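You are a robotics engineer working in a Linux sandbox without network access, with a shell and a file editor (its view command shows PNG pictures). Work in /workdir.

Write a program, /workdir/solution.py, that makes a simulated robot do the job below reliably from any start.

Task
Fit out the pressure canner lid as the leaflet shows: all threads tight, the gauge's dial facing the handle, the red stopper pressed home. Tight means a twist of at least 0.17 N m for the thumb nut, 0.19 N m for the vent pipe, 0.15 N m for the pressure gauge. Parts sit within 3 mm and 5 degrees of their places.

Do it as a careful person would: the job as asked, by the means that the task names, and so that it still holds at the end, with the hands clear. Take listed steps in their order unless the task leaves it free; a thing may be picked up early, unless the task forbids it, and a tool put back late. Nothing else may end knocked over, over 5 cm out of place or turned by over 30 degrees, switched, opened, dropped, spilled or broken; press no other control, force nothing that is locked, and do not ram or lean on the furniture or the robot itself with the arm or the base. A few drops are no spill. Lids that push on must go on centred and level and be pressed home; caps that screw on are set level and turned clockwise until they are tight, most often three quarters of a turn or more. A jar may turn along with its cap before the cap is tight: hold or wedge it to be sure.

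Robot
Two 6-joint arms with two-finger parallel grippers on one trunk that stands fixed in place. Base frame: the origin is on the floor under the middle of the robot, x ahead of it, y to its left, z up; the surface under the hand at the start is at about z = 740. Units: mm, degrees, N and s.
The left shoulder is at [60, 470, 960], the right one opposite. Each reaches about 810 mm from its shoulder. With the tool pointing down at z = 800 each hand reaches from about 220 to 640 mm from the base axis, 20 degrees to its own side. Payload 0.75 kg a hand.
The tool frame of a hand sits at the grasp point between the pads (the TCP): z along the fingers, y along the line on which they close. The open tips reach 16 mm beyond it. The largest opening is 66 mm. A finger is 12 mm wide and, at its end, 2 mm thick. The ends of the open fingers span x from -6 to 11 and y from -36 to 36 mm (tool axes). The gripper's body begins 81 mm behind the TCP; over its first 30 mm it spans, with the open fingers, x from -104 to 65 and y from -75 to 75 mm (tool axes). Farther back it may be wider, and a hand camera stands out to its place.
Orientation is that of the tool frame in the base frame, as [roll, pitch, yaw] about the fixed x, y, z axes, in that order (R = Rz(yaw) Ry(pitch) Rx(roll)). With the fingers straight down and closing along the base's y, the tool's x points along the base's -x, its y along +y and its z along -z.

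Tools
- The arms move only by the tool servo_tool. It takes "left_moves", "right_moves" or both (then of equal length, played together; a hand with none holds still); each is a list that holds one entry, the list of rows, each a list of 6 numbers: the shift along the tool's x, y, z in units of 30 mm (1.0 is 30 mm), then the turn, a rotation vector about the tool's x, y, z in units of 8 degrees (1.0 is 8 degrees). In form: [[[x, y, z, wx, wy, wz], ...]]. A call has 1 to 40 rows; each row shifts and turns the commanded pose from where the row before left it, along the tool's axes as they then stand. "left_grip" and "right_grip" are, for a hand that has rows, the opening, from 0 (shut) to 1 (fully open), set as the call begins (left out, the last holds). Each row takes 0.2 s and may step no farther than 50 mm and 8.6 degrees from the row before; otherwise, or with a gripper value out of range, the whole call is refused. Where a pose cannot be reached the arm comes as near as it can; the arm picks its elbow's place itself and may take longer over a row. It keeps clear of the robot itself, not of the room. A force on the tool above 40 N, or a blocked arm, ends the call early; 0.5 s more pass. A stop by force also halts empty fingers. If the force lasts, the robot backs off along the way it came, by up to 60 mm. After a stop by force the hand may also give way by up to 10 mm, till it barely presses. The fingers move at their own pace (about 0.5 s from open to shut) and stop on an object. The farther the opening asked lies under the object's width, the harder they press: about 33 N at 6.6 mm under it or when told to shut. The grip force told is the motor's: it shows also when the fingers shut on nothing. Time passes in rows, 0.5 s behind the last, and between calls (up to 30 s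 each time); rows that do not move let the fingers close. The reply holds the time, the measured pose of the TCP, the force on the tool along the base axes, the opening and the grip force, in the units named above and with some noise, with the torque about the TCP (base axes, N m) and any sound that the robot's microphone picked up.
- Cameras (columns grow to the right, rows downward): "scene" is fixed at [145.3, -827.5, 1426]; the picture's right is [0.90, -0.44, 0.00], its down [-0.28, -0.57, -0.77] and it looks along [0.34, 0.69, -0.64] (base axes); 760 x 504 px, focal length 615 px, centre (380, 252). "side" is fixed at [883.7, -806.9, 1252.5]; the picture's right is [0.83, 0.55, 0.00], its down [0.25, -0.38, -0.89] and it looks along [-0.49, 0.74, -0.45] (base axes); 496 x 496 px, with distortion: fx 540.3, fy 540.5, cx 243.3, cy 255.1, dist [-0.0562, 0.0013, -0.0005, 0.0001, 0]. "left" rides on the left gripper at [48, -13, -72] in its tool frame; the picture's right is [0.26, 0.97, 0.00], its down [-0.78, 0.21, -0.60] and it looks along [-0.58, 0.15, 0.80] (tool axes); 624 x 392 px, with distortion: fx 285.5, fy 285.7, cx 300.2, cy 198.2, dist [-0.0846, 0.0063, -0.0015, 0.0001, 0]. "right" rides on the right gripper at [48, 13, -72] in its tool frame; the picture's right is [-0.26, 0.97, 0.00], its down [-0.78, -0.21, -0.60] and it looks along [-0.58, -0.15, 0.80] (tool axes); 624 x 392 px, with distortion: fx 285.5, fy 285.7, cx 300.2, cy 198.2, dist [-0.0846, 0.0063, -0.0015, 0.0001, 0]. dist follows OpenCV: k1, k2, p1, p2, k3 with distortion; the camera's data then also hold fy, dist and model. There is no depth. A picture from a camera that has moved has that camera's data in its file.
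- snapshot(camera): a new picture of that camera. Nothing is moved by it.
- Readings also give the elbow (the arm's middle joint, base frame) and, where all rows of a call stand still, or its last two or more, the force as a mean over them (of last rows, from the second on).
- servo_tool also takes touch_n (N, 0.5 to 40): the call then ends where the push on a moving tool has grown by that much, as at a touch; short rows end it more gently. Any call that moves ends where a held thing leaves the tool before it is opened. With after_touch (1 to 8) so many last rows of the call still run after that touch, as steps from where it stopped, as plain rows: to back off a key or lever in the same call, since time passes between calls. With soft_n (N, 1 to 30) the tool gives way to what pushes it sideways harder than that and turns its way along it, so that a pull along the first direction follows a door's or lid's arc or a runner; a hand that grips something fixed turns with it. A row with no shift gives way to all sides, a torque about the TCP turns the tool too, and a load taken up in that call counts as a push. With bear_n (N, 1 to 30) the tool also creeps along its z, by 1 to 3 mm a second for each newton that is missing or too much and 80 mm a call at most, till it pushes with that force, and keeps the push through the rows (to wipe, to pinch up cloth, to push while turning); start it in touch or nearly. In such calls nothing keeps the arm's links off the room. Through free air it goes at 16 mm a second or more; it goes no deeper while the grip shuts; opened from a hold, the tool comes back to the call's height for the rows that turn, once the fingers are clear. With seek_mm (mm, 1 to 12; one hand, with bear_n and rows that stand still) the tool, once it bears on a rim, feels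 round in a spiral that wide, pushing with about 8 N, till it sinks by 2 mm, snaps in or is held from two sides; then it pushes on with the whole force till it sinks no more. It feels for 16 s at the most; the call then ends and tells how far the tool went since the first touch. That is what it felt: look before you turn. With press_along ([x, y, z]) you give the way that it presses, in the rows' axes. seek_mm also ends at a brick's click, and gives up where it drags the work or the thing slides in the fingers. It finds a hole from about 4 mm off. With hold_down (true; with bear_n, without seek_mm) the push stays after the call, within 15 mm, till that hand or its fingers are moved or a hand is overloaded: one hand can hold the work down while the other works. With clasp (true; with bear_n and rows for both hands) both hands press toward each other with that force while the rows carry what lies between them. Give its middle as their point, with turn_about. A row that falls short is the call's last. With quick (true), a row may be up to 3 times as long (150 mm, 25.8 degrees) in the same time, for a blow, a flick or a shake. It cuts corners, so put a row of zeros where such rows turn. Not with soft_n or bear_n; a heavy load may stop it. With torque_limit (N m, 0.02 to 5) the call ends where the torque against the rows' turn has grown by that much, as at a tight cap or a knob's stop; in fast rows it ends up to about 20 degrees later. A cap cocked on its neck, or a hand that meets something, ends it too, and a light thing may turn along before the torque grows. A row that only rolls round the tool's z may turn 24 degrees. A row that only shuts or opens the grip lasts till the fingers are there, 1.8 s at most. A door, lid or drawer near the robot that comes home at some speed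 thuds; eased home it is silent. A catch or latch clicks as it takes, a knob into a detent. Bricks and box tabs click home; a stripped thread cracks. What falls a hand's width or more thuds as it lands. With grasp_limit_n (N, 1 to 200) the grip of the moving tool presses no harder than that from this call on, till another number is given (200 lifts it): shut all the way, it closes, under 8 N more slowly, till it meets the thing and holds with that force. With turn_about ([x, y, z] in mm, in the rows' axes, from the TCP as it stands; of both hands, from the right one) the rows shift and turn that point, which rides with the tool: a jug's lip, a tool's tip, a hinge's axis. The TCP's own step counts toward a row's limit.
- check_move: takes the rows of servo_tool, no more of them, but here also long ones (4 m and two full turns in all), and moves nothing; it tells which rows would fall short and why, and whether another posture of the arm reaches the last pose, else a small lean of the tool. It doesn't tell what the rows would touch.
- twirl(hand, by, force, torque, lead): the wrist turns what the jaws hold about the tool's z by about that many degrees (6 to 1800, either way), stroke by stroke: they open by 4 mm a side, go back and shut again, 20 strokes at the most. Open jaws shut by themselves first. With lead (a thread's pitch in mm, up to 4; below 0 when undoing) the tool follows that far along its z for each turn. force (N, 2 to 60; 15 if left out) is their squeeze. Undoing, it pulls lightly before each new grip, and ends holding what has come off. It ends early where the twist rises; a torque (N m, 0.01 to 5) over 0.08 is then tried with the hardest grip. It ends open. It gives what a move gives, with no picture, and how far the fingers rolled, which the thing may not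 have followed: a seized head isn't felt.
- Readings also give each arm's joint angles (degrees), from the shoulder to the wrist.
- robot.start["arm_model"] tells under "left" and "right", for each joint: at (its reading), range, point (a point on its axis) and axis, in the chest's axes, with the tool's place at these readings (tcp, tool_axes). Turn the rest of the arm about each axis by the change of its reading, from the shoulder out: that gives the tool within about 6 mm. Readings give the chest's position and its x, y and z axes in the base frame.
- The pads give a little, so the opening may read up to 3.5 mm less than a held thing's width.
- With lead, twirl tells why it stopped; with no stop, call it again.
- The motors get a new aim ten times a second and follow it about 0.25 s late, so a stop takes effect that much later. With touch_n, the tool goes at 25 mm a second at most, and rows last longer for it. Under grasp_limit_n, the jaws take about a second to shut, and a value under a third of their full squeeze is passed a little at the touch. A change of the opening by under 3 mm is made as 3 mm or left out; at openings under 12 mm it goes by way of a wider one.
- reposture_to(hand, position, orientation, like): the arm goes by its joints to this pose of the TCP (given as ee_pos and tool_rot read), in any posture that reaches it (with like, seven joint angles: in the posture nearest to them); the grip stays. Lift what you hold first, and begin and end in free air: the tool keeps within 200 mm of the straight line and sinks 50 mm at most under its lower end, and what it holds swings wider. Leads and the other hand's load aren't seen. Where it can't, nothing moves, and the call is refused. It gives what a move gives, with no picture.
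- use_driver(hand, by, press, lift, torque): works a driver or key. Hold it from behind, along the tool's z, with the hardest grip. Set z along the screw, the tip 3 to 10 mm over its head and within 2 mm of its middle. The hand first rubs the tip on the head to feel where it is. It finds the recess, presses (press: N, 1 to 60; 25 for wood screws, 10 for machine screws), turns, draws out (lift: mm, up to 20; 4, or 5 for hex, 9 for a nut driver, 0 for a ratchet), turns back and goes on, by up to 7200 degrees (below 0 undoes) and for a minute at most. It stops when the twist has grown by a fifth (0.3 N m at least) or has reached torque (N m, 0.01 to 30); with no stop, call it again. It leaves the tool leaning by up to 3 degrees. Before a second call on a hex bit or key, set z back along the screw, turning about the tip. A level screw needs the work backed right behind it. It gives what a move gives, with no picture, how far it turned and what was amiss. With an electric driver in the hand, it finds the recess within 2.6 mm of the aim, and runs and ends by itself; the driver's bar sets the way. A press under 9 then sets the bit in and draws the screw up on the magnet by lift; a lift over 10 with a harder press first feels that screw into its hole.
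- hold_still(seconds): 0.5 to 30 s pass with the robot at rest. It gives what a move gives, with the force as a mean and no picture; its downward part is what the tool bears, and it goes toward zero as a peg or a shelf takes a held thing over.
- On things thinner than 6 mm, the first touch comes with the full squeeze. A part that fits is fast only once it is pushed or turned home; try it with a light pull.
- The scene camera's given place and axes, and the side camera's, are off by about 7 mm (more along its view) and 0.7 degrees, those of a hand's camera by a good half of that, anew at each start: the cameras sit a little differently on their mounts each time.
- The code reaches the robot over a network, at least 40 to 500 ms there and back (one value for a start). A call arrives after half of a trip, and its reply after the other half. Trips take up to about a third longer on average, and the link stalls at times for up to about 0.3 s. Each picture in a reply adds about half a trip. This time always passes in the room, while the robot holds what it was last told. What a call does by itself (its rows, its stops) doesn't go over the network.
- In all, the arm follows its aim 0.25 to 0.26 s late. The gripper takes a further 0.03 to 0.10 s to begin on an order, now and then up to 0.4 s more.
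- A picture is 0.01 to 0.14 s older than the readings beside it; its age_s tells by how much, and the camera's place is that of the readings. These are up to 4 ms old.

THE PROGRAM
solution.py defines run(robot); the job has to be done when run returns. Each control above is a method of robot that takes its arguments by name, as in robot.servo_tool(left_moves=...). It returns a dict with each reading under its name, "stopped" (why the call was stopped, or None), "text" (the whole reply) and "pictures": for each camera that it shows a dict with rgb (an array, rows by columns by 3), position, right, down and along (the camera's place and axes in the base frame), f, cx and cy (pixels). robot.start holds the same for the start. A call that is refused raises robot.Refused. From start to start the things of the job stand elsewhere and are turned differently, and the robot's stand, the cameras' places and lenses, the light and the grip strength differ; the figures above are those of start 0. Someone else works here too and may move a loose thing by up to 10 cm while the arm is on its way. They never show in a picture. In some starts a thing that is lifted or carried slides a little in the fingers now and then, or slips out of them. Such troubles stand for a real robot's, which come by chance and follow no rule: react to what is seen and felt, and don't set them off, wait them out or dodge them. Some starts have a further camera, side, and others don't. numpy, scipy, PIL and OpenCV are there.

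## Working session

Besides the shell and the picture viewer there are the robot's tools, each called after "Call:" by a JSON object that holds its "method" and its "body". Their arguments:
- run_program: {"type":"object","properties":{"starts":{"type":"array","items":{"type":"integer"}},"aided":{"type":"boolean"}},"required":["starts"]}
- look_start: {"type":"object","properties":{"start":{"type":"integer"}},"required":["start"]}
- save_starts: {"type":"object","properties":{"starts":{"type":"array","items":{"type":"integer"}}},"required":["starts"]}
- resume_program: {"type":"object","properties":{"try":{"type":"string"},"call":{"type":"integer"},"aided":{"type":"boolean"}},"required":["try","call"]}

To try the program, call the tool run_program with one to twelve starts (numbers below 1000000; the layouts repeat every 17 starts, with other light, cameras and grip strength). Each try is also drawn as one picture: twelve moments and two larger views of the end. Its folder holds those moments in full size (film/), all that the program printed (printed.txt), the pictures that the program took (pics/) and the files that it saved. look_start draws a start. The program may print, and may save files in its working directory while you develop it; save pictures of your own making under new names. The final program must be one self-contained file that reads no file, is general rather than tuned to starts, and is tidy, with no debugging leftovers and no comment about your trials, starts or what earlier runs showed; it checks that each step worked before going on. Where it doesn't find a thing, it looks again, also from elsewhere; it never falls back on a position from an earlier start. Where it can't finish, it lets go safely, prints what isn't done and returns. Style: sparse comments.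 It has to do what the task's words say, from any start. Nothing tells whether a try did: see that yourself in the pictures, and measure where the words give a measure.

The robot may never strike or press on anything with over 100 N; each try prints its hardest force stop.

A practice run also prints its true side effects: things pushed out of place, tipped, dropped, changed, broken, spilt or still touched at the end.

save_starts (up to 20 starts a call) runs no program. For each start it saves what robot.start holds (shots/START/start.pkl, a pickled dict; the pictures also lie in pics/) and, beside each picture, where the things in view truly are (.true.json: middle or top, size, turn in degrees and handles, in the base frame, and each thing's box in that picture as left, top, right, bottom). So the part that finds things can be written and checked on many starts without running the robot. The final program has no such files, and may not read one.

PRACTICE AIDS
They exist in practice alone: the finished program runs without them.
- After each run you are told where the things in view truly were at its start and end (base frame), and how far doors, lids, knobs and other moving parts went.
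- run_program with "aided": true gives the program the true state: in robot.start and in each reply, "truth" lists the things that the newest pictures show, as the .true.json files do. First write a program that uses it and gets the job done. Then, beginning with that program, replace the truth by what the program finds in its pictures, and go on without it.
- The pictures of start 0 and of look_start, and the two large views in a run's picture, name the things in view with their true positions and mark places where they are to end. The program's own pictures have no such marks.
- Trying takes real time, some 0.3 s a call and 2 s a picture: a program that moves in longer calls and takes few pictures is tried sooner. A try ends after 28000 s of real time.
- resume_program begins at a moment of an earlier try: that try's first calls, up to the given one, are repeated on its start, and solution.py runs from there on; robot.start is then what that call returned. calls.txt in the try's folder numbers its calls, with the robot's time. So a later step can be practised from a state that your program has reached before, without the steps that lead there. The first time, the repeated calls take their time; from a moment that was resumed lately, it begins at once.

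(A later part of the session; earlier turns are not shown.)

```bash
cd /workdir; ls -la . src dev runs; wc -l src/*.py dev/*.py
```

```text
.:
total 76
drwxr-xr-x  9 agent agent  4096 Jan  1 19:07 .
drwxr-xr-x 22 root  root   4096 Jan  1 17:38 ..
drwxr-xr-x  2 agent agent  4096 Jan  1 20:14 dev
drwxr-xr-x  2 agent agent  4096 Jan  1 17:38 pics
drwxr-xr-x 13 agent agent  4096 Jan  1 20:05 runs
drwxr-xr-x 19 agent agent  4096 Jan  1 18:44 shots
-rw-r--r--  1 agent agent 39337 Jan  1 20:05 solution.py
drwxr-xr-x  2 agent agent  4096 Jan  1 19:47 src
drwxr-xr-x  3 agent agent  4096 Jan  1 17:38 start0
drwxr-xr-x  2 agent agent  4096 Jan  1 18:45 v

dev:
total 128
drwxr-xr-x 2 agent agent 4096 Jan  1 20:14 .
drwxr-xr-x 9 agent agent 4096 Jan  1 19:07 ..
-rw-r--r-- 1 agent agent 1416 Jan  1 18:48 base0.py
-rw-r--r-- 1 agent agent  533 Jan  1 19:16 cal_7.pkl
-rw-r--r-- 1 agent agent  593 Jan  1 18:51 cam.py
-rw-r--r-- 1 agent agent 1546 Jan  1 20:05 e10.py
-rw-r--r-- 1 agent agent 2744 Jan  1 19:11 e5.py
-rw-r--r-- 1 agent agent 1826 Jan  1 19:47 e6.py
-rw-r--r-- 1 agent agent  559 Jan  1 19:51 e7.py
-rw-r--r-- 1 agent agent  784 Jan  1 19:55 e8.py
-rw-r--r-- 1 agent agent  828 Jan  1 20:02 e9.py
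-rw-r--r-- 1 agent agent 1973 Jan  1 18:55 fit1.py
-rw-r--r-- 1 agent agent 1207 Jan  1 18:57 kin.py
-rw-r--r-- 1 agent agent 5348 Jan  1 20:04 lib.py
-rwxr-xr-x 1 agent agent  131 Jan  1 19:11 mk.sh
-rw-r--r-- 1 agent agent  600 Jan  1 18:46 mont.py
-rw-r--r-- 1 agent agent  821 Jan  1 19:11 rec.py
-rw-r--r-- 1 agent agent 4933 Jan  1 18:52 sfm.py
-rw-r--r-- 1 agent agent 1032 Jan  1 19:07 t1.py
-rw-r--r-- 1 agent agent 1011 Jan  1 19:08 t2.py
-rw-r--r-- 1 agent agent  645 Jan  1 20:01 t3.py
-rw-r--r-- 1 agent agent  796 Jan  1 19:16 t4.py
-rw-r--r-- 1 agent agent 2852 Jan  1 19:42 t5.py
-rw-r--r-- 1 agent agent 2841 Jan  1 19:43 t6.py
-rw-r--r-- 1 agent agent 1242 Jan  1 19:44 t7.py
-rw-r--r-- 1 agent agent 1596 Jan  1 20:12 t8.py
-rw-r--r-- 1 agent agent 3267 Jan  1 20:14 t9.py
-rw-r--r-- 1 agent agent  509 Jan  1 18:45 truth.py
-rw-r--r-- 1 agent agent 4538 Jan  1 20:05 x.py

runs:
total 52
drwxr-xr-x 13 agent agent 4096 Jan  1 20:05 .
drwxr-xr-x  9 agent agent 4096 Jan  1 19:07 ..
drwxr-xr-x  4 agent agent 4096 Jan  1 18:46 002_start0
drwxr-xr-x  4 agent agent 4096 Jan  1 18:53 003_start3
drwxr-xr-x  4 agent agent 4096 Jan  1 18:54 003_start7
drwxr-xr-x  4 agent agent 4096 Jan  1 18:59 004_start7
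drwxr-xr-x  4 agent agent 4096 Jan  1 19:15 005_start7
drwxr-xr-x  4 agent agent 4096 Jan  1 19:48 006_start7
drwxr-xr-x  4 agent agent 4096 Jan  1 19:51 007_start7
drwxr-xr-x  4 agent agent 4096 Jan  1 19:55 008_start7
drwxr-xr-x  4 agent agent 4096 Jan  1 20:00 009_start7
drwxr-xr-x  4 agent agent 4096 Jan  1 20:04 010_start7
drwxr-xr-x  4 agent agent 4096 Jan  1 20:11 011_start7

src:
total 48
drwxr-xr-x 2 agent agent  4096 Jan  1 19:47 .
drwxr-xr-x 9 agent agent  4096 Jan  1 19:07 ..
-rw-r--r-- 1 agent agent  5266 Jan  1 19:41 a_base.py
-rw-r--r-- 1 agent agent 10200 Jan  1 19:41 b_calib.py
-rw-r--r-- 1 agent agent  7091 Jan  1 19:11 c_arm.py
-rw-r--r-- 1 agent agent  7800 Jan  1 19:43 d_shapes.py
-rw-r--r-- 1 agent agent  2075 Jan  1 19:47 e_parts.py
  159 src/a_base.py
  189 src/b_calib.py
  147 src/c_arm.py
  144 src/d_shapes.py
   37 src/e_parts.py
   27 dev/base0.py
   11 dev/cam.py
   23 dev/e10.py
   54 dev/e5.py
   27 dev/e6.py
   11 dev/e7.py
   17 dev/e8.py
   18 dev/e9.py
   28 dev/fit1.py
   25 dev/kin.py
   88 dev/lib.py
   11 dev/mont.py
   22 dev/rec.py
   85 dev/sfm.py
   21 dev/t1.py
   17 dev/t2.py
   11 dev/t3.py
   13 dev/t4.py
   50 dev/t5.py
   33 dev/t6.py
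   14 dev/t7.py
   25 dev/t8.py
   44 dev/t9.py
    9 dev/truth.py
   75 dev/x.py
 1435 total
```

```bash
cd /workdir; cat src/a_base.py src/b_calib.py
```

```text
"""Fits out a pressure canner lid with two arms. Lengths in mm, angles in degrees."""
import itertools

import cv2
import numpy as np
from scipy import ndimage, sparse
from scipy.spatial import ConvexHull
from scipy.spatial.transform import Rotation

HANDS = ('left', 'right')
EX, EY, EZ = np.eye(3)
TABLE_Z, BOARD_Z = 740.0, 750.0


class Trouble(Exception):
    """A step did not work."""


# ---------------------------------------------------------------- geometry

def unit(v):
    v = np.asarray(v, float)
    return v / np.maximum(np.linalg.norm(v, axis=-1, keepdims=True), 1e-12)


def norm(v):
    return float(np.linalg.norm(v))


def cross(a, b):
    return np.array([a[1] * b[2] - a[2] * b[1], a[2] * b[0] - a[0] * b[2], a[0] * b[1] - a[1] * b[0]])


def skew(v):
    s = np.zeros(v.shape[:-1] + (3, 3))
    s[..., 2, 1], s[..., 0, 2], s[..., 1, 0] = v[..., 0], v[..., 1], v[..., 2]
    return s - np.swapaxes(s, -1, -2)


def rot(vector):
    return cv2.Rodrigues(np.radians(np.asarray(vector, float)))[0]


def rotvec(matrix):
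    return Rotation.from_matrix(matrix).as_rotvec(degrees=True)


def wrap(angle, period=360.0):
    return (angle + period / 2) % period - period / 2


def heading(v):
    return float(np.degrees(np.arctan2(v[1], v[0])))


def bearing(angle):
    return np.array([np.cos(np.radians(angle)), np.sin(np.radians(angle)), 0.0])


def angle_between(a, b):
    return float(np.degrees(np.arccos(np.clip(unit(a) @ unit(b), -1, 1))))


def pose(position=(0, 0, 0), rotation=None):
    t = np.eye(4)
    t[:3, 3] = position
    if rotation is not None:
        t[:3, :3] = rotation
    return t


def inverse(t):
    return pose(-t[:3, :3].T @ t[:3, 3], t[:3, :3].T)


def apply(t, points):
    return np.asarray(points, float) @ t[:3, :3].T + t[:3, 3]


def shifted(t, by):
    return pose(by) @ t


def turned(t, vector, about):
    return pose(about, rot(vector)) @ pose(-np.asarray(about, float)) @ t


def blend(a, b, share):
    turn = rotvec(b[:3, :3] @ a[:3, :3].T)
    return pose(a[:3, 3] + share * (b[:3, 3] - a[:3, 3]), rot(share * turn) @ a[:3, :3])


def frame_along(z, x=EX):
    """A rotation with this z axis and its x axis as near to x as can be."""
    z = unit(z)
    y = cross(z, x)
    y = unit(y if norm(y) > 1e-6 else cross(z, EY))
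    return np.column_stack([cross(y, z), y, z])


def pointing_down(facing, lean=0.0):
    """Tool axes: the camera looks toward `facing`, and the fingers lean that way by `lean`."""
    return rot(facing * EZ) @ rot(-lean * EY) @ np.diag([-1.0, 1.0, -1.0])


# ---------------------------------------------------------------- kinematics

UPPER_ARM = np.array([59.55, 0.0, 300.0])
FOREARM, HAND_LENGTH = 300.0, 199.7
JOINT_LOW = np.array([-172.0, -100.0, 8.0, -150.0, 12.0, -171.0])
JOINT_HIGH = np.array([172.0, 68.0, 154.0, 150.0, 123.0, 171.0])


class Chain:
    """The six joints of one arm."""

    def __init__(self, hand):
        self.side = 1.0 if hand == 'left' else -1.0
        self.shoulder = np.array([60.0, 470.0 * self.side, 960.0])
        roll = -self.side * EZ
        self.axes = np.array([roll, EY, EY, roll, EY, roll])
        self.links = np.array([0 * EZ, UPPER_ARM, 0 * EZ, FOREARM * EZ, 0 * EZ, HAND_LENGTH * EZ])

    def frames(self, q):
        """The tool's pose, and a point and the axis of each joint."""
        r, p, points, axes = np.eye(3), self.shoulder, [], []
        for angle, axis, link in zip(q, self.axes, self.links):
            points.append(p)
            axes.append(r @ axis)
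            r = r @ rot(angle * axis)
            p = p + r @ link
        return pose(p, r), np.array(points), np.array(axes)

    def forward(self, q):
        return self.frames(q)[0]

    def solve(self, tool, stretch=False):
        """Joint angles for a pose, elbow up. Beyond the arm's length: None, or the stretched arm."""
        wrist = tool[:3, 3] - HAND_LENGTH * tool[:3, 2] - self.shoulder
        upper, span = norm(UPPER_ARM), norm(wrist)
        cosine = (span ** 2 - upper ** 2 - FOREARM ** 2) / (2 * upper * FOREARM)
        if abs(cosine) > 1 and not stretch:
            return None
        cosine = np.clip(cosine, -1, 1)
        bend, offset = np.arccos(cosine), np.arctan2(UPPER_ARM[0], UPPER_ARM[2])
        lift = np.arctan2(norm(wrist[:2]), wrist[2]) - np.arctan2(FOREARM * np.sin(bend), upper + FOREARM * cosine)
        waist, shoulder, elbow = heading(wrist), np.degrees(lift - offset), np.degrees(bend + offset)
        r = (rot(waist * EZ) @ rot((shoulder + elbow) * EY)).T @ tool[:3, :3]
        forearm, pitch, roll = np.degrees(
            [np.arctan2(r[1, 2], r[0, 2]), np.arccos(np.clip(r[2, 2], -1, 1)), np.arctan2(r[2, 1], -r[2, 0])])
        return np.array([-self.side * waist, shoulder, elbow, -self.side * forearm, pitch, -self.side * roll])

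    def gravity(self, q):
        """The joints' torques (N m) under the arm's own weight, roughly."""
        tool, points, axes = self.frames(q)
        masses = [(0.8, (points[1] + points[2]) / 2, 1), (0.8, (points[2] + points[4]) / 2, 2),
                  (0.9, points[4] + 75 * tool[:3, 2], 5)]
        return np.array([sum(cross(c - points[j], -9.8e-3 * m * EZ) @ axes[j] for m, c, last in masses if j <= last)
                         for j in range(6)])


# ---------------------------------------------------------------- cameras and calibration

CAMERA_MOUNT = {'left': pose([48.35, -12.85, -72.3], rot([-31.17, -23.98, 72.40])),
                'right': pose([48.35, 12.85, -72.3], rot([-25.68, -33.38, 100.87]))}


class ArmModel:
    """Where an arm's tool and camera truly are, given its motor readings."""

    # joint offsets, joint sag per N m, shift and turn of the camera on its mount, shift of the shoulder
    SPREAD = np.array([1.5, 1, 1, 3, 3, 3, 1e-3, 0.02, 0.03, 0.1, 0.2, 1e-3, 5, 5, 5, 0.45, 0.45, 0.45, 1, 1, 1])

    def __init__(self, hand):
        self.hand, self.chain, self.values = hand, Chain(hand), np.zeros(len(self.SPREAD))

    def true_angles(self, q):
        return q + self.values[:6] + self.values[6:12] * self.chain.gravity(q)

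    def tool(self, q):
        return shifted(self.chain.forward(self.true_angles(q)), self.values[18:])

    def mount(self):
        nominal = CAMERA_MOUNT[self.hand]
        return pose(nominal[:3, 3] + self.values[12:15], rot(self.values[15:18]) @ nominal[:3, :3])

    def motor_angles(self, tool):
        """The readings at which the tool is truly at this pose, or None."""
        q = self.chain.solve(shifted(tool, -self.values[18:]))
        return None if q is None else q - self.values[:6] - self.values[6:12] * self.chain.gravity(q)

    def camera_slopes(self, q):
        """The camera's pose, and how it turns (rad) and shifts with each of the values."""
        tool, points, axes = self.chain.frames(self.true_angles(q))
        camera = tool @ self.mount()
        joints = np.radians(np.vstack([axes.T, np.cross(axes, camera[:3, 3] - points).T]))
        none = np.zeros((3, 3))
        mount = np.block([[none, np.radians(tool[:3, :3]), none], [tool[:3, :3], none, np.eye(3)]])
        return shifted(camera, self.values[18:]), np.hstack([joints, joints * self.chain.gravity(q), mount])


class View:
    """One picture of a hand's camera, with the readings that belong to it."""

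    def __init__(self, picture, model, opening):
        self.rgb, self.model, self.opening = np.asarray(picture['rgb']), model, opening
        axes = Rotation.from_matrix(np.column_stack([picture[k] for k in ('right', 'down', 'along')])).as_matrix()
        self.q = model.chain.solve(pose(picture['position'], axes) @ inverse(CAMERA_MOUNT[model.hand]), True)
        self.matrix = np.array([[picture['f'], 0, picture['cx']], [0, picture.get('fy', picture['f']), picture['cy']],
                                [0, 0, 1.0]])
        self.dist = np.array(picture.get('dist', np.zeros(5)), float)
        self.shape = self.rgb.shape[:2]
        smooth = cv2.GaussianBlur(16 * np.sqrt(self.rgb.astype(np.float32)), (0, 0), 0.6)
        self.slope_x, self.slope_y = (cv2.Scharr(smooth, -1, dx, 1 - dx) / 32 for dx in (1, 0))
        self.faint = 4.0
        self.clear = np.full(self.shape, 255, np.uint8)
        self.update()

    def update(self):
        self.tool = self.model.tool(self.q)
        self.camera = self.tool @ self.model.mount()
        self.eye = self.camera[:3, 3]

    def project(self, points):
        """Pixels of points; those behind the camera or far beside it land outside the picture."""
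        local = (np.asarray(points, float) - self.eye) @ self.camera[:3, :3]
        depth = np.maximum(local[..., 2], 1e-3)
        x, y = local[..., 0] / depth, local[..., 1] / depth
        r2 = np.minimum(x * x + y * y, 4.0)
        k1, k2, p1, p2, k3 = self.dist
        gain = 1 + r2 * (k1 + r2 * (k2 + r2 * k3))
        xc, yc = np.clip(x, -2, 2), np.clip(y, -2, 2)
        u = x * gain + 2 * p1 * xc * yc + p2 * (r2 + 2 * xc * xc)
        v = y * gain + 2 * p2 * xc * yc + p1 * (r2 + 2 * yc * yc)
        return np.clip(np.stack([u, v], -1) * np.diag(self.matrix)[:2] + self.matrix[:2, 2], -5e3, 5e3)

    def shows(self, pixels):
        column, row = np.rint(pixels[..., 0]).astype(int), np.rint(pixels[..., 1]).astype(int)
        inside = (column > 1) & (column < self.shape[1] - 2) & (row > 1) & (row < self.shape[0] - 2)
        return inside & (self.clear[row * inside, column * inside] > 0)

    def undistort(self, pixels):
        pixels = np.asarray(pixels, float).reshape(-1, 1, 2)
        return cv2.undistortPointsIter(pixels, self.matrix, self.dist, None, None, (3, 20, 1e-6))[:, 0]

    def rays(self, pixels):
        flat = self.undistort(pixels)
        return unit(np.column_stack([flat, np.ones(len(flat))]) @ self.camera[:3, :3].T)

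    def on_level(self, pixels, z):
        rays = self.rays(pixels)
        return self.eye + rays * ((z - self.eye[2]) / np.minimum(rays[:, 2], -1e-3))[:, None]


def feature_tracks(views, masks):
    """Points seen in three views or more: rough places, and rows of (view, point, x, y)."""
    sift = cv2.SIFT_create(1200, contrastThreshold=0.015, enable_precise_upscale=True)
    found = []
    for view, mask in zip(views, masks):
        keys, marks = sift.detectAndCompute(cv2.cvtColor(view.rgb, cv2.COLOR_RGB2GRAY), mask.astype(np.uint8))
        if len(keys) < 10:
            found.append(None)
            continue
        pixels, spot = np.unique(np.array([k.pt for k in keys]), axis=0, return_inverse=True)
        marks = np.sqrt(marks / marks.sum(1, keepdims=True))
        found.append((view.undistort(pixels), view.rays(pixels), spot.ravel(), marks))
    parent = {}

    def root(a):
        while parent.setdefault(a, a) != a:
            a = parent[a]
        return a

    for i, j in itertools.combinations([k for k, f in enumerate(found) if f], 2):
        (flat_i, rays_i, spot_i, marks_i), (flat_j, rays_j, spot_j, marks_j) = found[i], found[j]
        plane = unit(np.cross(views[i].eye - views[j].eye, rays_i[spot_i]))
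        alike = (marks_i @ marks_j.T) * (np.abs(plane @ rays_j[spot_j].T) < 0.2)
        rows, best = np.arange(len(alike)), alike.argmax(1)
        first, mutual = alike[rows, best], alike.argmax(0)[best] == rows
        alike[rows, best] = 0
        good = mutual & (1 - first < 0.6 * (1 - alike.max(1)))
        a, b = spot_i[good], spot_j[best[good]]
        if len(a) < 14:
            continue
        _, keep = cv2.findEssentialMat(flat_i[a], flat_j[b], np.eye(3), cv2.RANSAC, 0.99, 0.003, 300)
        if keep is not None and keep.sum() >= max(12, 0.3 * len(a)):
            for m, n in zip(a[keep[:, 0] > 0], b[keep[:, 0] > 0]):
                parent[root((i, m))] = root((j, n))
    tracks = {}
    for node in list(parent):
        tracks.setdefault(root(node), []).append(node)
    points, seen = [], []
    for track in tracks.values():
        if len(track) < 3 or len({i for i, _ in track}) < len(track):
            continue
        rays, eyes = np.array([found[i][1][m] for i, m in track]), np.array([views[i].eye for i, _ in track])
        across = np.eye(3) - rays[:, :, None] * rays[:, None]
        if np.linalg.eigvalsh(across.mean(0))[0] < 0.004:
            continue
        point = np.linalg.solve(across.sum(0), np.einsum('nij,nj->i', across, eyes))
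        if ((point - eyes) * rays).sum(1).min() > 80:
            seen += [(i, len(points), *found[i][0][m]) for i, m in track]
            points.append(point)
    return np.array(points), np.array(seen)


def adjust(views, points, seen, rounds=22):
    """Fits both arm models and the points to the sightings. Returns the points and each sighting's miss (px)."""
    models = list(dict.fromkeys(v.model for v in views))
    size, count = len(ArmModel.SPREAD), len(views)
    which, point = seen[:, 0].astype(int), seen[:, 1].astype(int)
    play = np.zeros((count, 6))
    stiffness = 1 / np.r_[np.tile(ArmModel.SPREAD, len(models)), np.tile([4e-4] * 3 + [0.15] * 3, count)] ** 2
    focal, rows = views[0].matrix[0, 0], np.repeat(np.arange(2 * len(seen)), 9)
    columns = np.repeat(np.hstack([6 * which[:, None] + np.arange(6), 6 * count + 3 * point[:, None] + np.arange(3)]), 2, 0)
    for step in range(rounds):
        slopes = np.hstack([np.zeros((6 * count, size * len(models))), np.eye(6 * count)])
        cameras = np.zeros((count, 4, 4))
        for i, view in enumerate(views):
            k = size * models.index(view.model)
            camera, slopes[6 * i:6 * i + 6, k:k + size] = view.model.camera_slopes(view.q)
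            cameras[i] = pose(camera[:3, 3] + play[i, 3:], rot(np.degrees(play[i, :3])) @ camera[:3, :3])
        offset, back = points[point] - cameras[which, :3, 3], cameras[which, :3, :3].transpose(0, 2, 1)
        local = np.einsum('nij,nj->ni', back, offset)
        depth = np.maximum(local[:, 2:], 20)
        miss = focal * (local[:, :2] / depth - seen[:, 2:])
        length = np.linalg.norm(miss, axis=1)
        weight = 1 / (0.4 * np.sqrt(1 + (length / max(0.5, 12 * 0.75 ** step)) ** 2))
        lens = np.concatenate([np.eye(2) / depth[:, :, None], -(local[:, :2] / depth ** 2)[:, :, None]], 2)
        by_point = focal * weight[:, None, None] * lens @ back
        blocks = np.concatenate([by_point @ skew(offset), -by_point, by_point], 2)
        jacobian = sparse.csr_matrix((blocks.ravel(), (rows, columns.ravel())))
        by_camera, by_points = jacobian[:, :6 * count], jacobian[:, 6 * count:]
        own = np.tile(1e-5 * np.eye(3), (len(points), 1, 1))
        np.add.at(own, point, by_point.transpose(0, 2, 1) @ by_point)
        own = sparse.bsr_matrix((np.linalg.inv(own), np.arange(len(points)), np.arange(len(points) + 1)))
        shared, residual = by_camera.T @ by_points, (miss * weight[:, None]).ravel()
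        pull = by_points.T @ residual
        normal = slopes.T @ (by_camera.T @ by_camera - shared @ own @ shared.T).toarray() @ slopes + np.diag(stiffness)
        drift = np.r_[np.ravel([m.values for m in models]), play.ravel()]
        change = -np.linalg.solve(normal, slopes.T @ (by_camera.T @ residual - shared @ (own @ pull)) + stiffness * drift)
        points = points - (own @ (pull + shared.T @ (slopes @ change))).reshape(-1, 3)
        for k, model in enumerate(models):
            model.values = model.values + change[size * k:size * (k + 1)]
        play += change[size * len(models):].reshape(-1, 6)
    for view in views:
        view.update()
    return points, length, play, np.linalg.inv(normal)
```

```bash
cd /workdir; cat src/c_arm.py src/d_shapes.py src/e_parts.py
```

```text
# ---------------------------------------------------------------- moving an arm

FULL_OPENING = 66.0


class Arm:
    """Moves one arm to true poses, leading each joint by what its friction holds back."""

    def __init__(self, robot, hand):
        self.robot, self.hand, self.model = robot, hand, ArmModel(hand)
        self.chain, self.side = self.model.chain, self.model.chain.side
        self.bias = np.zeros(6)
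        self.lead = {1: np.array([0.15, 0.45, 0.55, 0.15, 0.25, 0.2]),
                     -1: np.array([-0.15, -0.8, -0.45, -0.15, -0.35, -0.2])}
        self.read(robot.start)
        self.aim, self.aim_known = self.motors.copy(), True

    def read(self, reply):
        axes = Rotation.from_euler('xyz', reply[self.hand + '_tool_rot'], degrees=True).as_matrix()
        self.motors = self.chain.solve(pose(reply[self.hand + '_ee_pos'], axes), True)
        self.opening, self.reply = float(reply[self.hand + '_grip_width']), reply
        self.force = np.array(reply[self.hand + '_ft_force'])
        self.torque = np.array(reply[self.hand + '_ft_torque'])

    @property
    def q(self):
        return self.motors + self.bias

    @property
    def tool(self):
        return self.model.tool(self.q)

    def look(self):
        view = View(self.robot.snapshot(camera=self.hand)['pictures'][self.hand], self.model, self.opening)
        self.bias = view.q - self.motors
        return view

    def angles(self, tool):
        """Joint angles for a true pose, or None where the arm can't take it."""
        q = self.model.motor_angles(tool)
        return q if q is not None and np.all((q >= JOINT_LOW) & (q <= JOINT_HIGH)) else None

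    def send(self, aims, opening=None, **options):
        """Plays joint aims as rows. Returns why the call was stopped, or None."""
        rows, last = [], self.chain.forward(self.aim)
        for aim in aims:
            goal = self.chain.forward(aim)
            step = inverse(last) @ goal
            parts = int(max(norm(step[:3, 3]) / 49, norm(rotvec(step[:3, :3])) / 8.5)) + 1
            for target in [blend(last, goal, (k + 1) / parts) for k in range(parts)]:
                step, last = inverse(last) @ target, target
                rows.append(np.r_[step[:3, 3] / 30, rotvec(step[:3, :3]) / 8].tolist())
        stopped = self.play(rows, opening, **options)
        if stopped:
            self.forget_aim()
        else:
            self.aim = np.array(aims[-1])
        return stopped

    def play(self, rows, opening=None, **options):
        if opening is not None:
            options[self.hand + '_grip'] = float(np.clip(opening / FULL_OPENING, 0, 1))
        for k in range(0, len(rows), 40):
            self.read(self.robot.servo_tool(**{self.hand + '_moves': [rows[k:k + 40]]}, **options))
            if self.reply['stopped']:
                break
        return self.reply['stopped']

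    def forget_aim(self):
        self.aim, self.aim_known = self.motors.copy(), False

    def follow(self, path, opening=None, free=True, **options):
        """Runs through joint angles, one a row. In free air, it learns the leads on the way."""
        aims, aim, last = [], self.aim.copy(), self.motors
        way, run = np.zeros(6), np.zeros(6)
        for q in np.array(path) - self.bias:
            step = q - last
            moving = np.abs(step) > 0.03
            run = np.where(moving, np.where(np.sign(step) == way, run, 0) + np.abs(step), run)
            way, last = np.where(moving, np.sign(step), way), np.where(moving, q, last)
            aim = np.where(moving, q + np.where(way > 0, self.lead[1], self.lead[-1]), aim)
            aims.append(aim)
        stopped = self.send(aims, opening, **options)
        if free and not stopped:
            self.learn(way, run)
        return stopped

    def learn(self, way, run):
        lag, sure = self.aim - self.motors, run > 0.5
        if not self.aim_known:
            self.aim = np.where(sure, self.motors + np.where(way > 0, self.lead[1], self.lead[-1]), self.aim)
            self.aim_known = sure[1:3].all()
            return
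        for sign in (1, -1):
            change = np.where((way == sign) & (run > 0.1), np.clip(lag - self.lead[sign], -1, 1), 0)
            self.lead[sign] = self.lead[sign] + np.where(sure, 0.6, 0.4) * change
            self.lead[-sign] = self.lead[-sign] + 0.15 * change

    def line(self, goal, pace=25.0, spin=8.0, start=None):
        """Joint angles along a straight way of the tool."""
        start = self.tool if start is None else start
        step = inverse(start) @ goal
        parts = int(max(norm(step[:3, 3]) / pace, norm(rotvec(step[:3, :3])) / spin)) + 1
        path = [self.model.motor_angles(blend(start, goal, (k + 1) / parts)) for k in range(parts)]
        if any(q is None for q in path):
            raise Trouble('a pose is beyond the reach of the %s arm' % self.hand)
        return path

    def sweep(self, goal, pace=40.0, start=None):
        """Joint angles along a straight way of the joints."""
        start = self.q if start is None else start
        tools = [self.chain.forward(start + (goal - start) * share) for share in np.linspace(0, 1, 7)]
        steps = [inverse(a) @ b for a, b in zip(tools, tools[1:])]
        parts = int(6 * max(max(norm(s[:3, 3]) / pace, norm(rotvec(s[:3, :3])) / 7.5) for s in steps)) + 1
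        return [start + (goal - start) * (k + 1) / parts for k in range(parts)]

    def move(self, goal, pace=25.0, opening=None, free=True, **options):
        return self.follow(self.line(goal, pace), opening, free, **options)

    def settle(self, goal, point=(0, 0, 0), within=0.5, height=1.5, tries=6):
        """Corrects until a point of the tool is where the goal has it. The wrist does the finest steps."""
        for _ in range(tries):
            here, target = apply(self.tool, point), apply(goal, point)
            miss, skewed = target - here, rotvec(goal[:3, :3] @ self.tool[:3, :3].T)
            if norm(miss[:2]) < within and abs(miss[2]) < height and norm(skewed) < 1.0:
                return True
            _, points, axes = self.chain.frames(self.model.true_angles(self.q))
            slopes = np.vstack([np.radians(np.cross(axes, here - points)).T, axes.T])
            weights = 1 / np.array([within, within, height, 1.0, 1.0, 1.0])
            wanted, best = weights * np.r_[miss, skewed], None
            for joints in ([3, 4, 5], [0, 3, 4, 5], [1, 3, 4, 5], [2, 3, 4, 5], [0, 1, 3, 4, 5], [0, 2, 3, 4, 5], range(6)):
                part = weights[:, None] * slopes[:, joints]
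                step = np.linalg.lstsq(part, wanted, rcond=None)[0]
                cost = norm(part @ step - wanted) ** 2 + (0.06 ** 2) * (part ** 2).sum()
                if best is None or cost < best[0]:
                    best = cost, list(joints), step
            q = self.q.copy()
            q[best[1]] += best[2]
            if self.follow([q]):
                break
        return False

    def grip(self, opening, force=200.0):
        self.play([[0.0] * 6], opening, grasp_limit_n=force)
        return self.opening


# ---------------------------------------------------------------- shapes, and fitting them to pictures

class Solid:
    """A convex piece: its planes, and points along its edges with the two faces that meet there."""

    def __init__(self, corners, tone=None, spacing=2.0):
        hull = ConvexHull(corners)
        self.corners, self.tone = hull.points[hull.vertices], tone
        self.planes = np.unique(hull.equations.round(5), axis=0)
        normals, edges = hull.equations[:, :3], []
        for face, k in itertools.product(range(len(normals)), range(3)):
            other = hull.neighbors[face, k]
            if other > face and normals[face] @ normals[other] < 0.99999:
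                a, b = hull.points[np.delete(hull.simplices[face], k)]
                count = max(1, round(norm(b - a) / spacing))
                edges += [(a + (b - a) * (n + 0.5) / count, b - a, normals[face], normals[other]) for n in range(count)]
        self.points, tangents, self.first, self.second = np.array(edges).transpose(1, 0, 2)
        self.tangents, self.sharp = unit(tangents), (self.first * self.second).sum(1) < 0.8

    def depth(self, points):
        """How far points lie inside; below zero, at least that far outside."""
        return -(points @ self.planes[:, :3].T + self.planes[:, 3]).max(-1)

    def hides(self, eye, points):
        start = self.planes[:, :3] @ eye + self.planes[:, 3] + 0.02
        end = points @ self.planes[:, :3].T + self.planes[:, 3] + 0.02
        crossing = start / np.where(start == end, 1e-9, start - end)
        enter = np.where(start >= end, crossing, 0).max(1)
        return enter < np.where(start < end, crossing, 1).min(1).clip(max=1) - 0.002


def lathed(profile, tone=None, place=np.eye(4), sides=32, spacing=2.0):
    """A solid turned about z from pairs of radius and height."""
    ring = np.array([bearing(360 * k / sides) for k in range(sides)]) * (1 + (np.pi / sides) ** 2 / 2)
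    return Solid(apply(place, np.vstack([radius * ring + z * EZ for radius, z in profile])), tone, spacing)


def rod(radius, low, high, tone=None, at=(0, 0), **options):
    return lathed([(radius, low), (radius, high)], tone, pose([*at, 0]), **options)


def block(x, y, z, tone=None, spacing=2.0):
    return Solid(np.array(list(itertools.product(x, y, z)), float), tone, spacing)


def outline(shape, eye):
    """The edges of a shape that show from the eye: points, tangents, outward normals on a contour, and whose they are."""
    found = []
    for k, solid in enumerate(shape):
        toward = eye - solid.points
        first, second = (toward * solid.first).sum(1), (toward * solid.second).sum(1)
        contour = (first > 0) != (second > 0)
        shown = contour | (solid.sharp & (first > 0))
        outward = unit(solid.first + solid.second) * contour[:, None]
        found.append(np.column_stack([solid.points, solid.tangents, outward, np.full(len(shown), k)])[shown])
    found = np.vstack(found)
    for k, solid in enumerate(shape):
        found = found[~solid.hides(eye, found[:, :3]) | (found[:, 9] == k)]
    return found[:, :3], found[:, 3:6], found[:, 6:9], found[:, 9].astype(int)


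def sample(image, pixels):
    pixels = np.asarray(pixels, np.float32)
    if pixels.ndim == 2:
        return sample(image, pixels[:, None])[:, 0]
    return cv2.remap(image, pixels, None, cv2.INTER_LINEAR)


def edge_strength(view, pixels, normals, steps):
    at = pixels[:, None] + steps[:, None] * normals[:, None]
    gx, gy = sample(view.slope_x, at), sample(view.slope_y, at)
    nx, ny = normals[:, :1, None], normals[:, 1:, None]
    return np.sqrt(np.maximum(((gx * nx + gy * ny) ** 2 - (gx * ny - gy * nx) ** 2).sum(2), 0))


def edge_misses(shape, place, view, reach):
    """For each edge point in view: where it is, how its pixel moves across the edge, how far the nearest
    edge in the picture lies, and how clear that is."""
    points, tangents, outward, owner = outline(shape, apply(inverse(place), view.eye))
    points, tangents = apply(place, points), tangents @ place[:3, :3].T
    pixels = view.project(points)
    keep = view.shows(pixels)
    if keep.sum() < 4:
        return np.zeros((0, 3)), np.zeros((0, 3)), np.zeros(0), np.zeros(0), np.zeros(0, int)
    points, tangents, pixels, owner = points[keep], tangents[keep], pixels[keep], owner[keep]
    slopes = (view.project(points[:, None] + 0.1 * np.eye(3)) - pixels[:, None]) / 0.1
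    along = np.einsum('ni,nij->nj', tangents, slopes)
    normals = unit(along[:, ::-1] * [1, -1])
    steps = np.arange(-np.ceil(reach) - 1, np.ceil(reach) + 1.1, 1.0)
    strength = edge_strength(view, pixels, normals, steps)
    before, middle, after = strength[:, :-2], strength[:, 1:-1], strength[:, 2:]
    offsets = steps[1:-1] + 0.5 * (before - after) / np.minimum(before - 2 * middle + after, -1e-3)
    clear = middle ** 2 / (middle ** 2 + view.faint ** 2) * ((middle >= before) & (middle > after))
    best = (clear * np.exp(-(offsets / reach) ** 2)).argmax(1)
    rows = np.arange(len(best))
    return (points, np.einsum('nij,nj->ni', slopes, normals), np.clip(offsets[rows, best], -20, 20),
            clear[rows, best], owner)


def fit(shape, place, views, spread=(20, 20, 20, 20, 20, 20), reaches=(8, 6, 4, 3, 2, 2, 1.5), axes=np.eye(3)):
    """Moves a shape onto the edges in the views; spread is how far it may shift and turn on the given axes.
    Returns the pose, the share of its edges that were found, and the covariance."""
    start, frame = place, np.kron(np.eye(2), axes)
    prior = frame @ np.diag(1 / np.square(spread)) @ frame.T
    for reach in reaches:
        found = [edge_misses(shape, place, view, reach) for view in views]
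        points, slopes, misses, clear, _ = (np.concatenate(part) for part in zip(*found))
        if len(points) < 8:
            return start, 0.0, np.linalg.inv(prior)
        jacobian = np.hstack([slopes, np.radians(np.cross(points - place[:3, 3], slopes))])
        drift = np.r_[place[:3, 3] - start[:3, 3], rotvec(place[:3, :3] @ start[:3, :3].T)]
        step = np.zeros(6)
        for scale in (reach, reach / 2, reach / 3):
            weights = 0.5 * clear / (1 + ((misses - jacobian @ step) / scale) ** 2) ** 2
            normal = jacobian.T @ (weights[:, None] * jacobian) + prior
            step = np.linalg.solve(normal, jacobian.T @ (weights * misses) - prior @ drift)
        place = pose(place[:3, 3] + step[:3], rot(step[3:]) @ place[:3, :3])
    return place, float((clear * np.exp(-(misses - jacobian @ step) ** 2 / 2)).mean()), np.linalg.inv(normal)


def finger(side, opening):
    inner, outer = (lambda z: 0.096 * (15.7 - z)), (lambda z: 3.3 + 0.306 * (15.7 - z))
    bulge = [(22.4 + 7.4 * np.cos(a), -52.2 + 7.4 * np.sin(a)) for a in np.radians(np.arange(-90, 61, 15))]
    outlines = [[(-3, 15.7), (7.7, 15.7), (25.9, -60), (-15.1, -60)], bulge + [(-15.1, -60), (19, -39)],
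                [(-15.1, -60), (20, -60), (20, -81), (-18, -81)]]
    return [Solid([(x, side * (opening / 2 + y), z) for x, z in corners for y in (inner(z), outer(max(z, -60)))], 'dark')
            for corners in outlines]


def paint(view, shape, place, grow=0):
    """The pixels that a shape covers."""
    mask = np.zeros(view.shape, np.uint8)
    for solid in shape:
        points = apply(place, np.vstack([solid.corners, solid.points]))
        points = points[(points - view.eye) @ view.camera[:3, 2] > 8]
        if len(points) > 2:
            cv2.fillConvexPoly(mask, cv2.convexHull(np.rint(8 * view.project(points)).astype(np.int32)), 255, shift=3)
    return cv2.dilate(mask, cv2.getStructuringElement(cv2.MORPH_ELLIPSE, (2 * grow + 1,) * 2)) if grow else mask


def mask_fingers(view, grow=4):
    view.clear = 255 - paint(view, finger(1, view.opening) + finger(-1, view.opening), view.tool, grow)


# ---------------------------------------------------------------- the lid and its parts

# Each part's frame has its origin at the middle of its foot and z up, as it stands when fitted.
# The lid's x axis points to the gauge's port.
LID_RADIUS, LID_TOP = 135.0, 36.3
STUDS = [np.array([0.0, 58.0, 80.0]), np.array([0.0, -58.0, 80.0])]
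GAUGE_PORT, VENT_PORT = np.array([76.0, 0.0, 55.5]), np.array([-72.0, 30.0, 55.5])
SAFETY_PORT = np.array([-66.0, -50.0, 46.0])
BOSS_TOP = 43.0


def mouth(radius, z, at=(0, 0)):
    return rod(radius, z - 0.06, z + 0.06, 'hole', at, sides=20)


def port(at):
    return [rod(13.5, LID_TOP, BOSS_TOP, 'steel', at[:2]),
            lathed([(4.7, BOSS_TOP), (4.7, at[2] - 1), (4.0, at[2])], 'brass', pose([*at[:2], 0]), 20, 1.0)]


LID = [rod(LID_RADIUS, 0, 9, 'steel', sides=90, spacing=10),
       lathed([(127, 9), (108, LID_TOP)], 'steel', sides=90, spacing=50),
       rod(12.9, LID_TOP, SAFETY_PORT[2], 'steel', SAFETY_PORT[:2]), mouth(5.8, SAFETY_PORT[2], SAFETY_PORT[:2]),
       *port(GAUGE_PORT), *port(VENT_PORT), *(rod(2.8, LID_TOP, s[2], 'steel', s[:2], sides=16) for s in STUDS)]
SHAPES = {
    'handle': [block((-10.5, 10.5), (-49, 49), (24, 32), 'dark', 4.0), *(rod(12, 0, 34, 'dark', s[:2]) for s in STUDS),
               *(mouth(3.3, 34, s[:2]) for s in STUDS)],
    'nut': [rod(12.2, 0, 13.4, 'brass'), rod(11.2, 13.4, 16, 'brass'), mouth(3.6, 0)],
    'washer': [rod(12.5, 0, 4, 'blue'), mouth(5.3, 0), mouth(5.3, 4)],
    'pipe': [rod(12.3, 0, 14.4, 'steel'), rod(4, 14.4, 43.5, 'steel', sides=20), mouth(6.0, 0)],
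    'gauge': [lathed([(26, -11), (28, -9), (28, 9), (26, 11)], 'steel', pose([0, 0, 46], rot(90 * EY)), 48, 4.0),
              lathed([(11.1, 0), (11.1, 14.6), (5.4, 20.3)], 'brass'), mouth(6.0, 0)],
    'stopper': [lathed([(10.3, 8), (10.3, 16.2), (5, 18)], 'red'), rod(5.3, 0, 8, 'red', sides=20)],
    'regulator': [rod(18.9, 0, 5, 'steel'), rod(9.4, 5, 28, 'steel'), lathed([(9, 28), (9, 42.5), (7, 46)], 'dark')],
    'ring': [rod(21, 0, 10, 'brass', sides=48), mouth(10.6, 0), mouth(10.6, 10)]}
```

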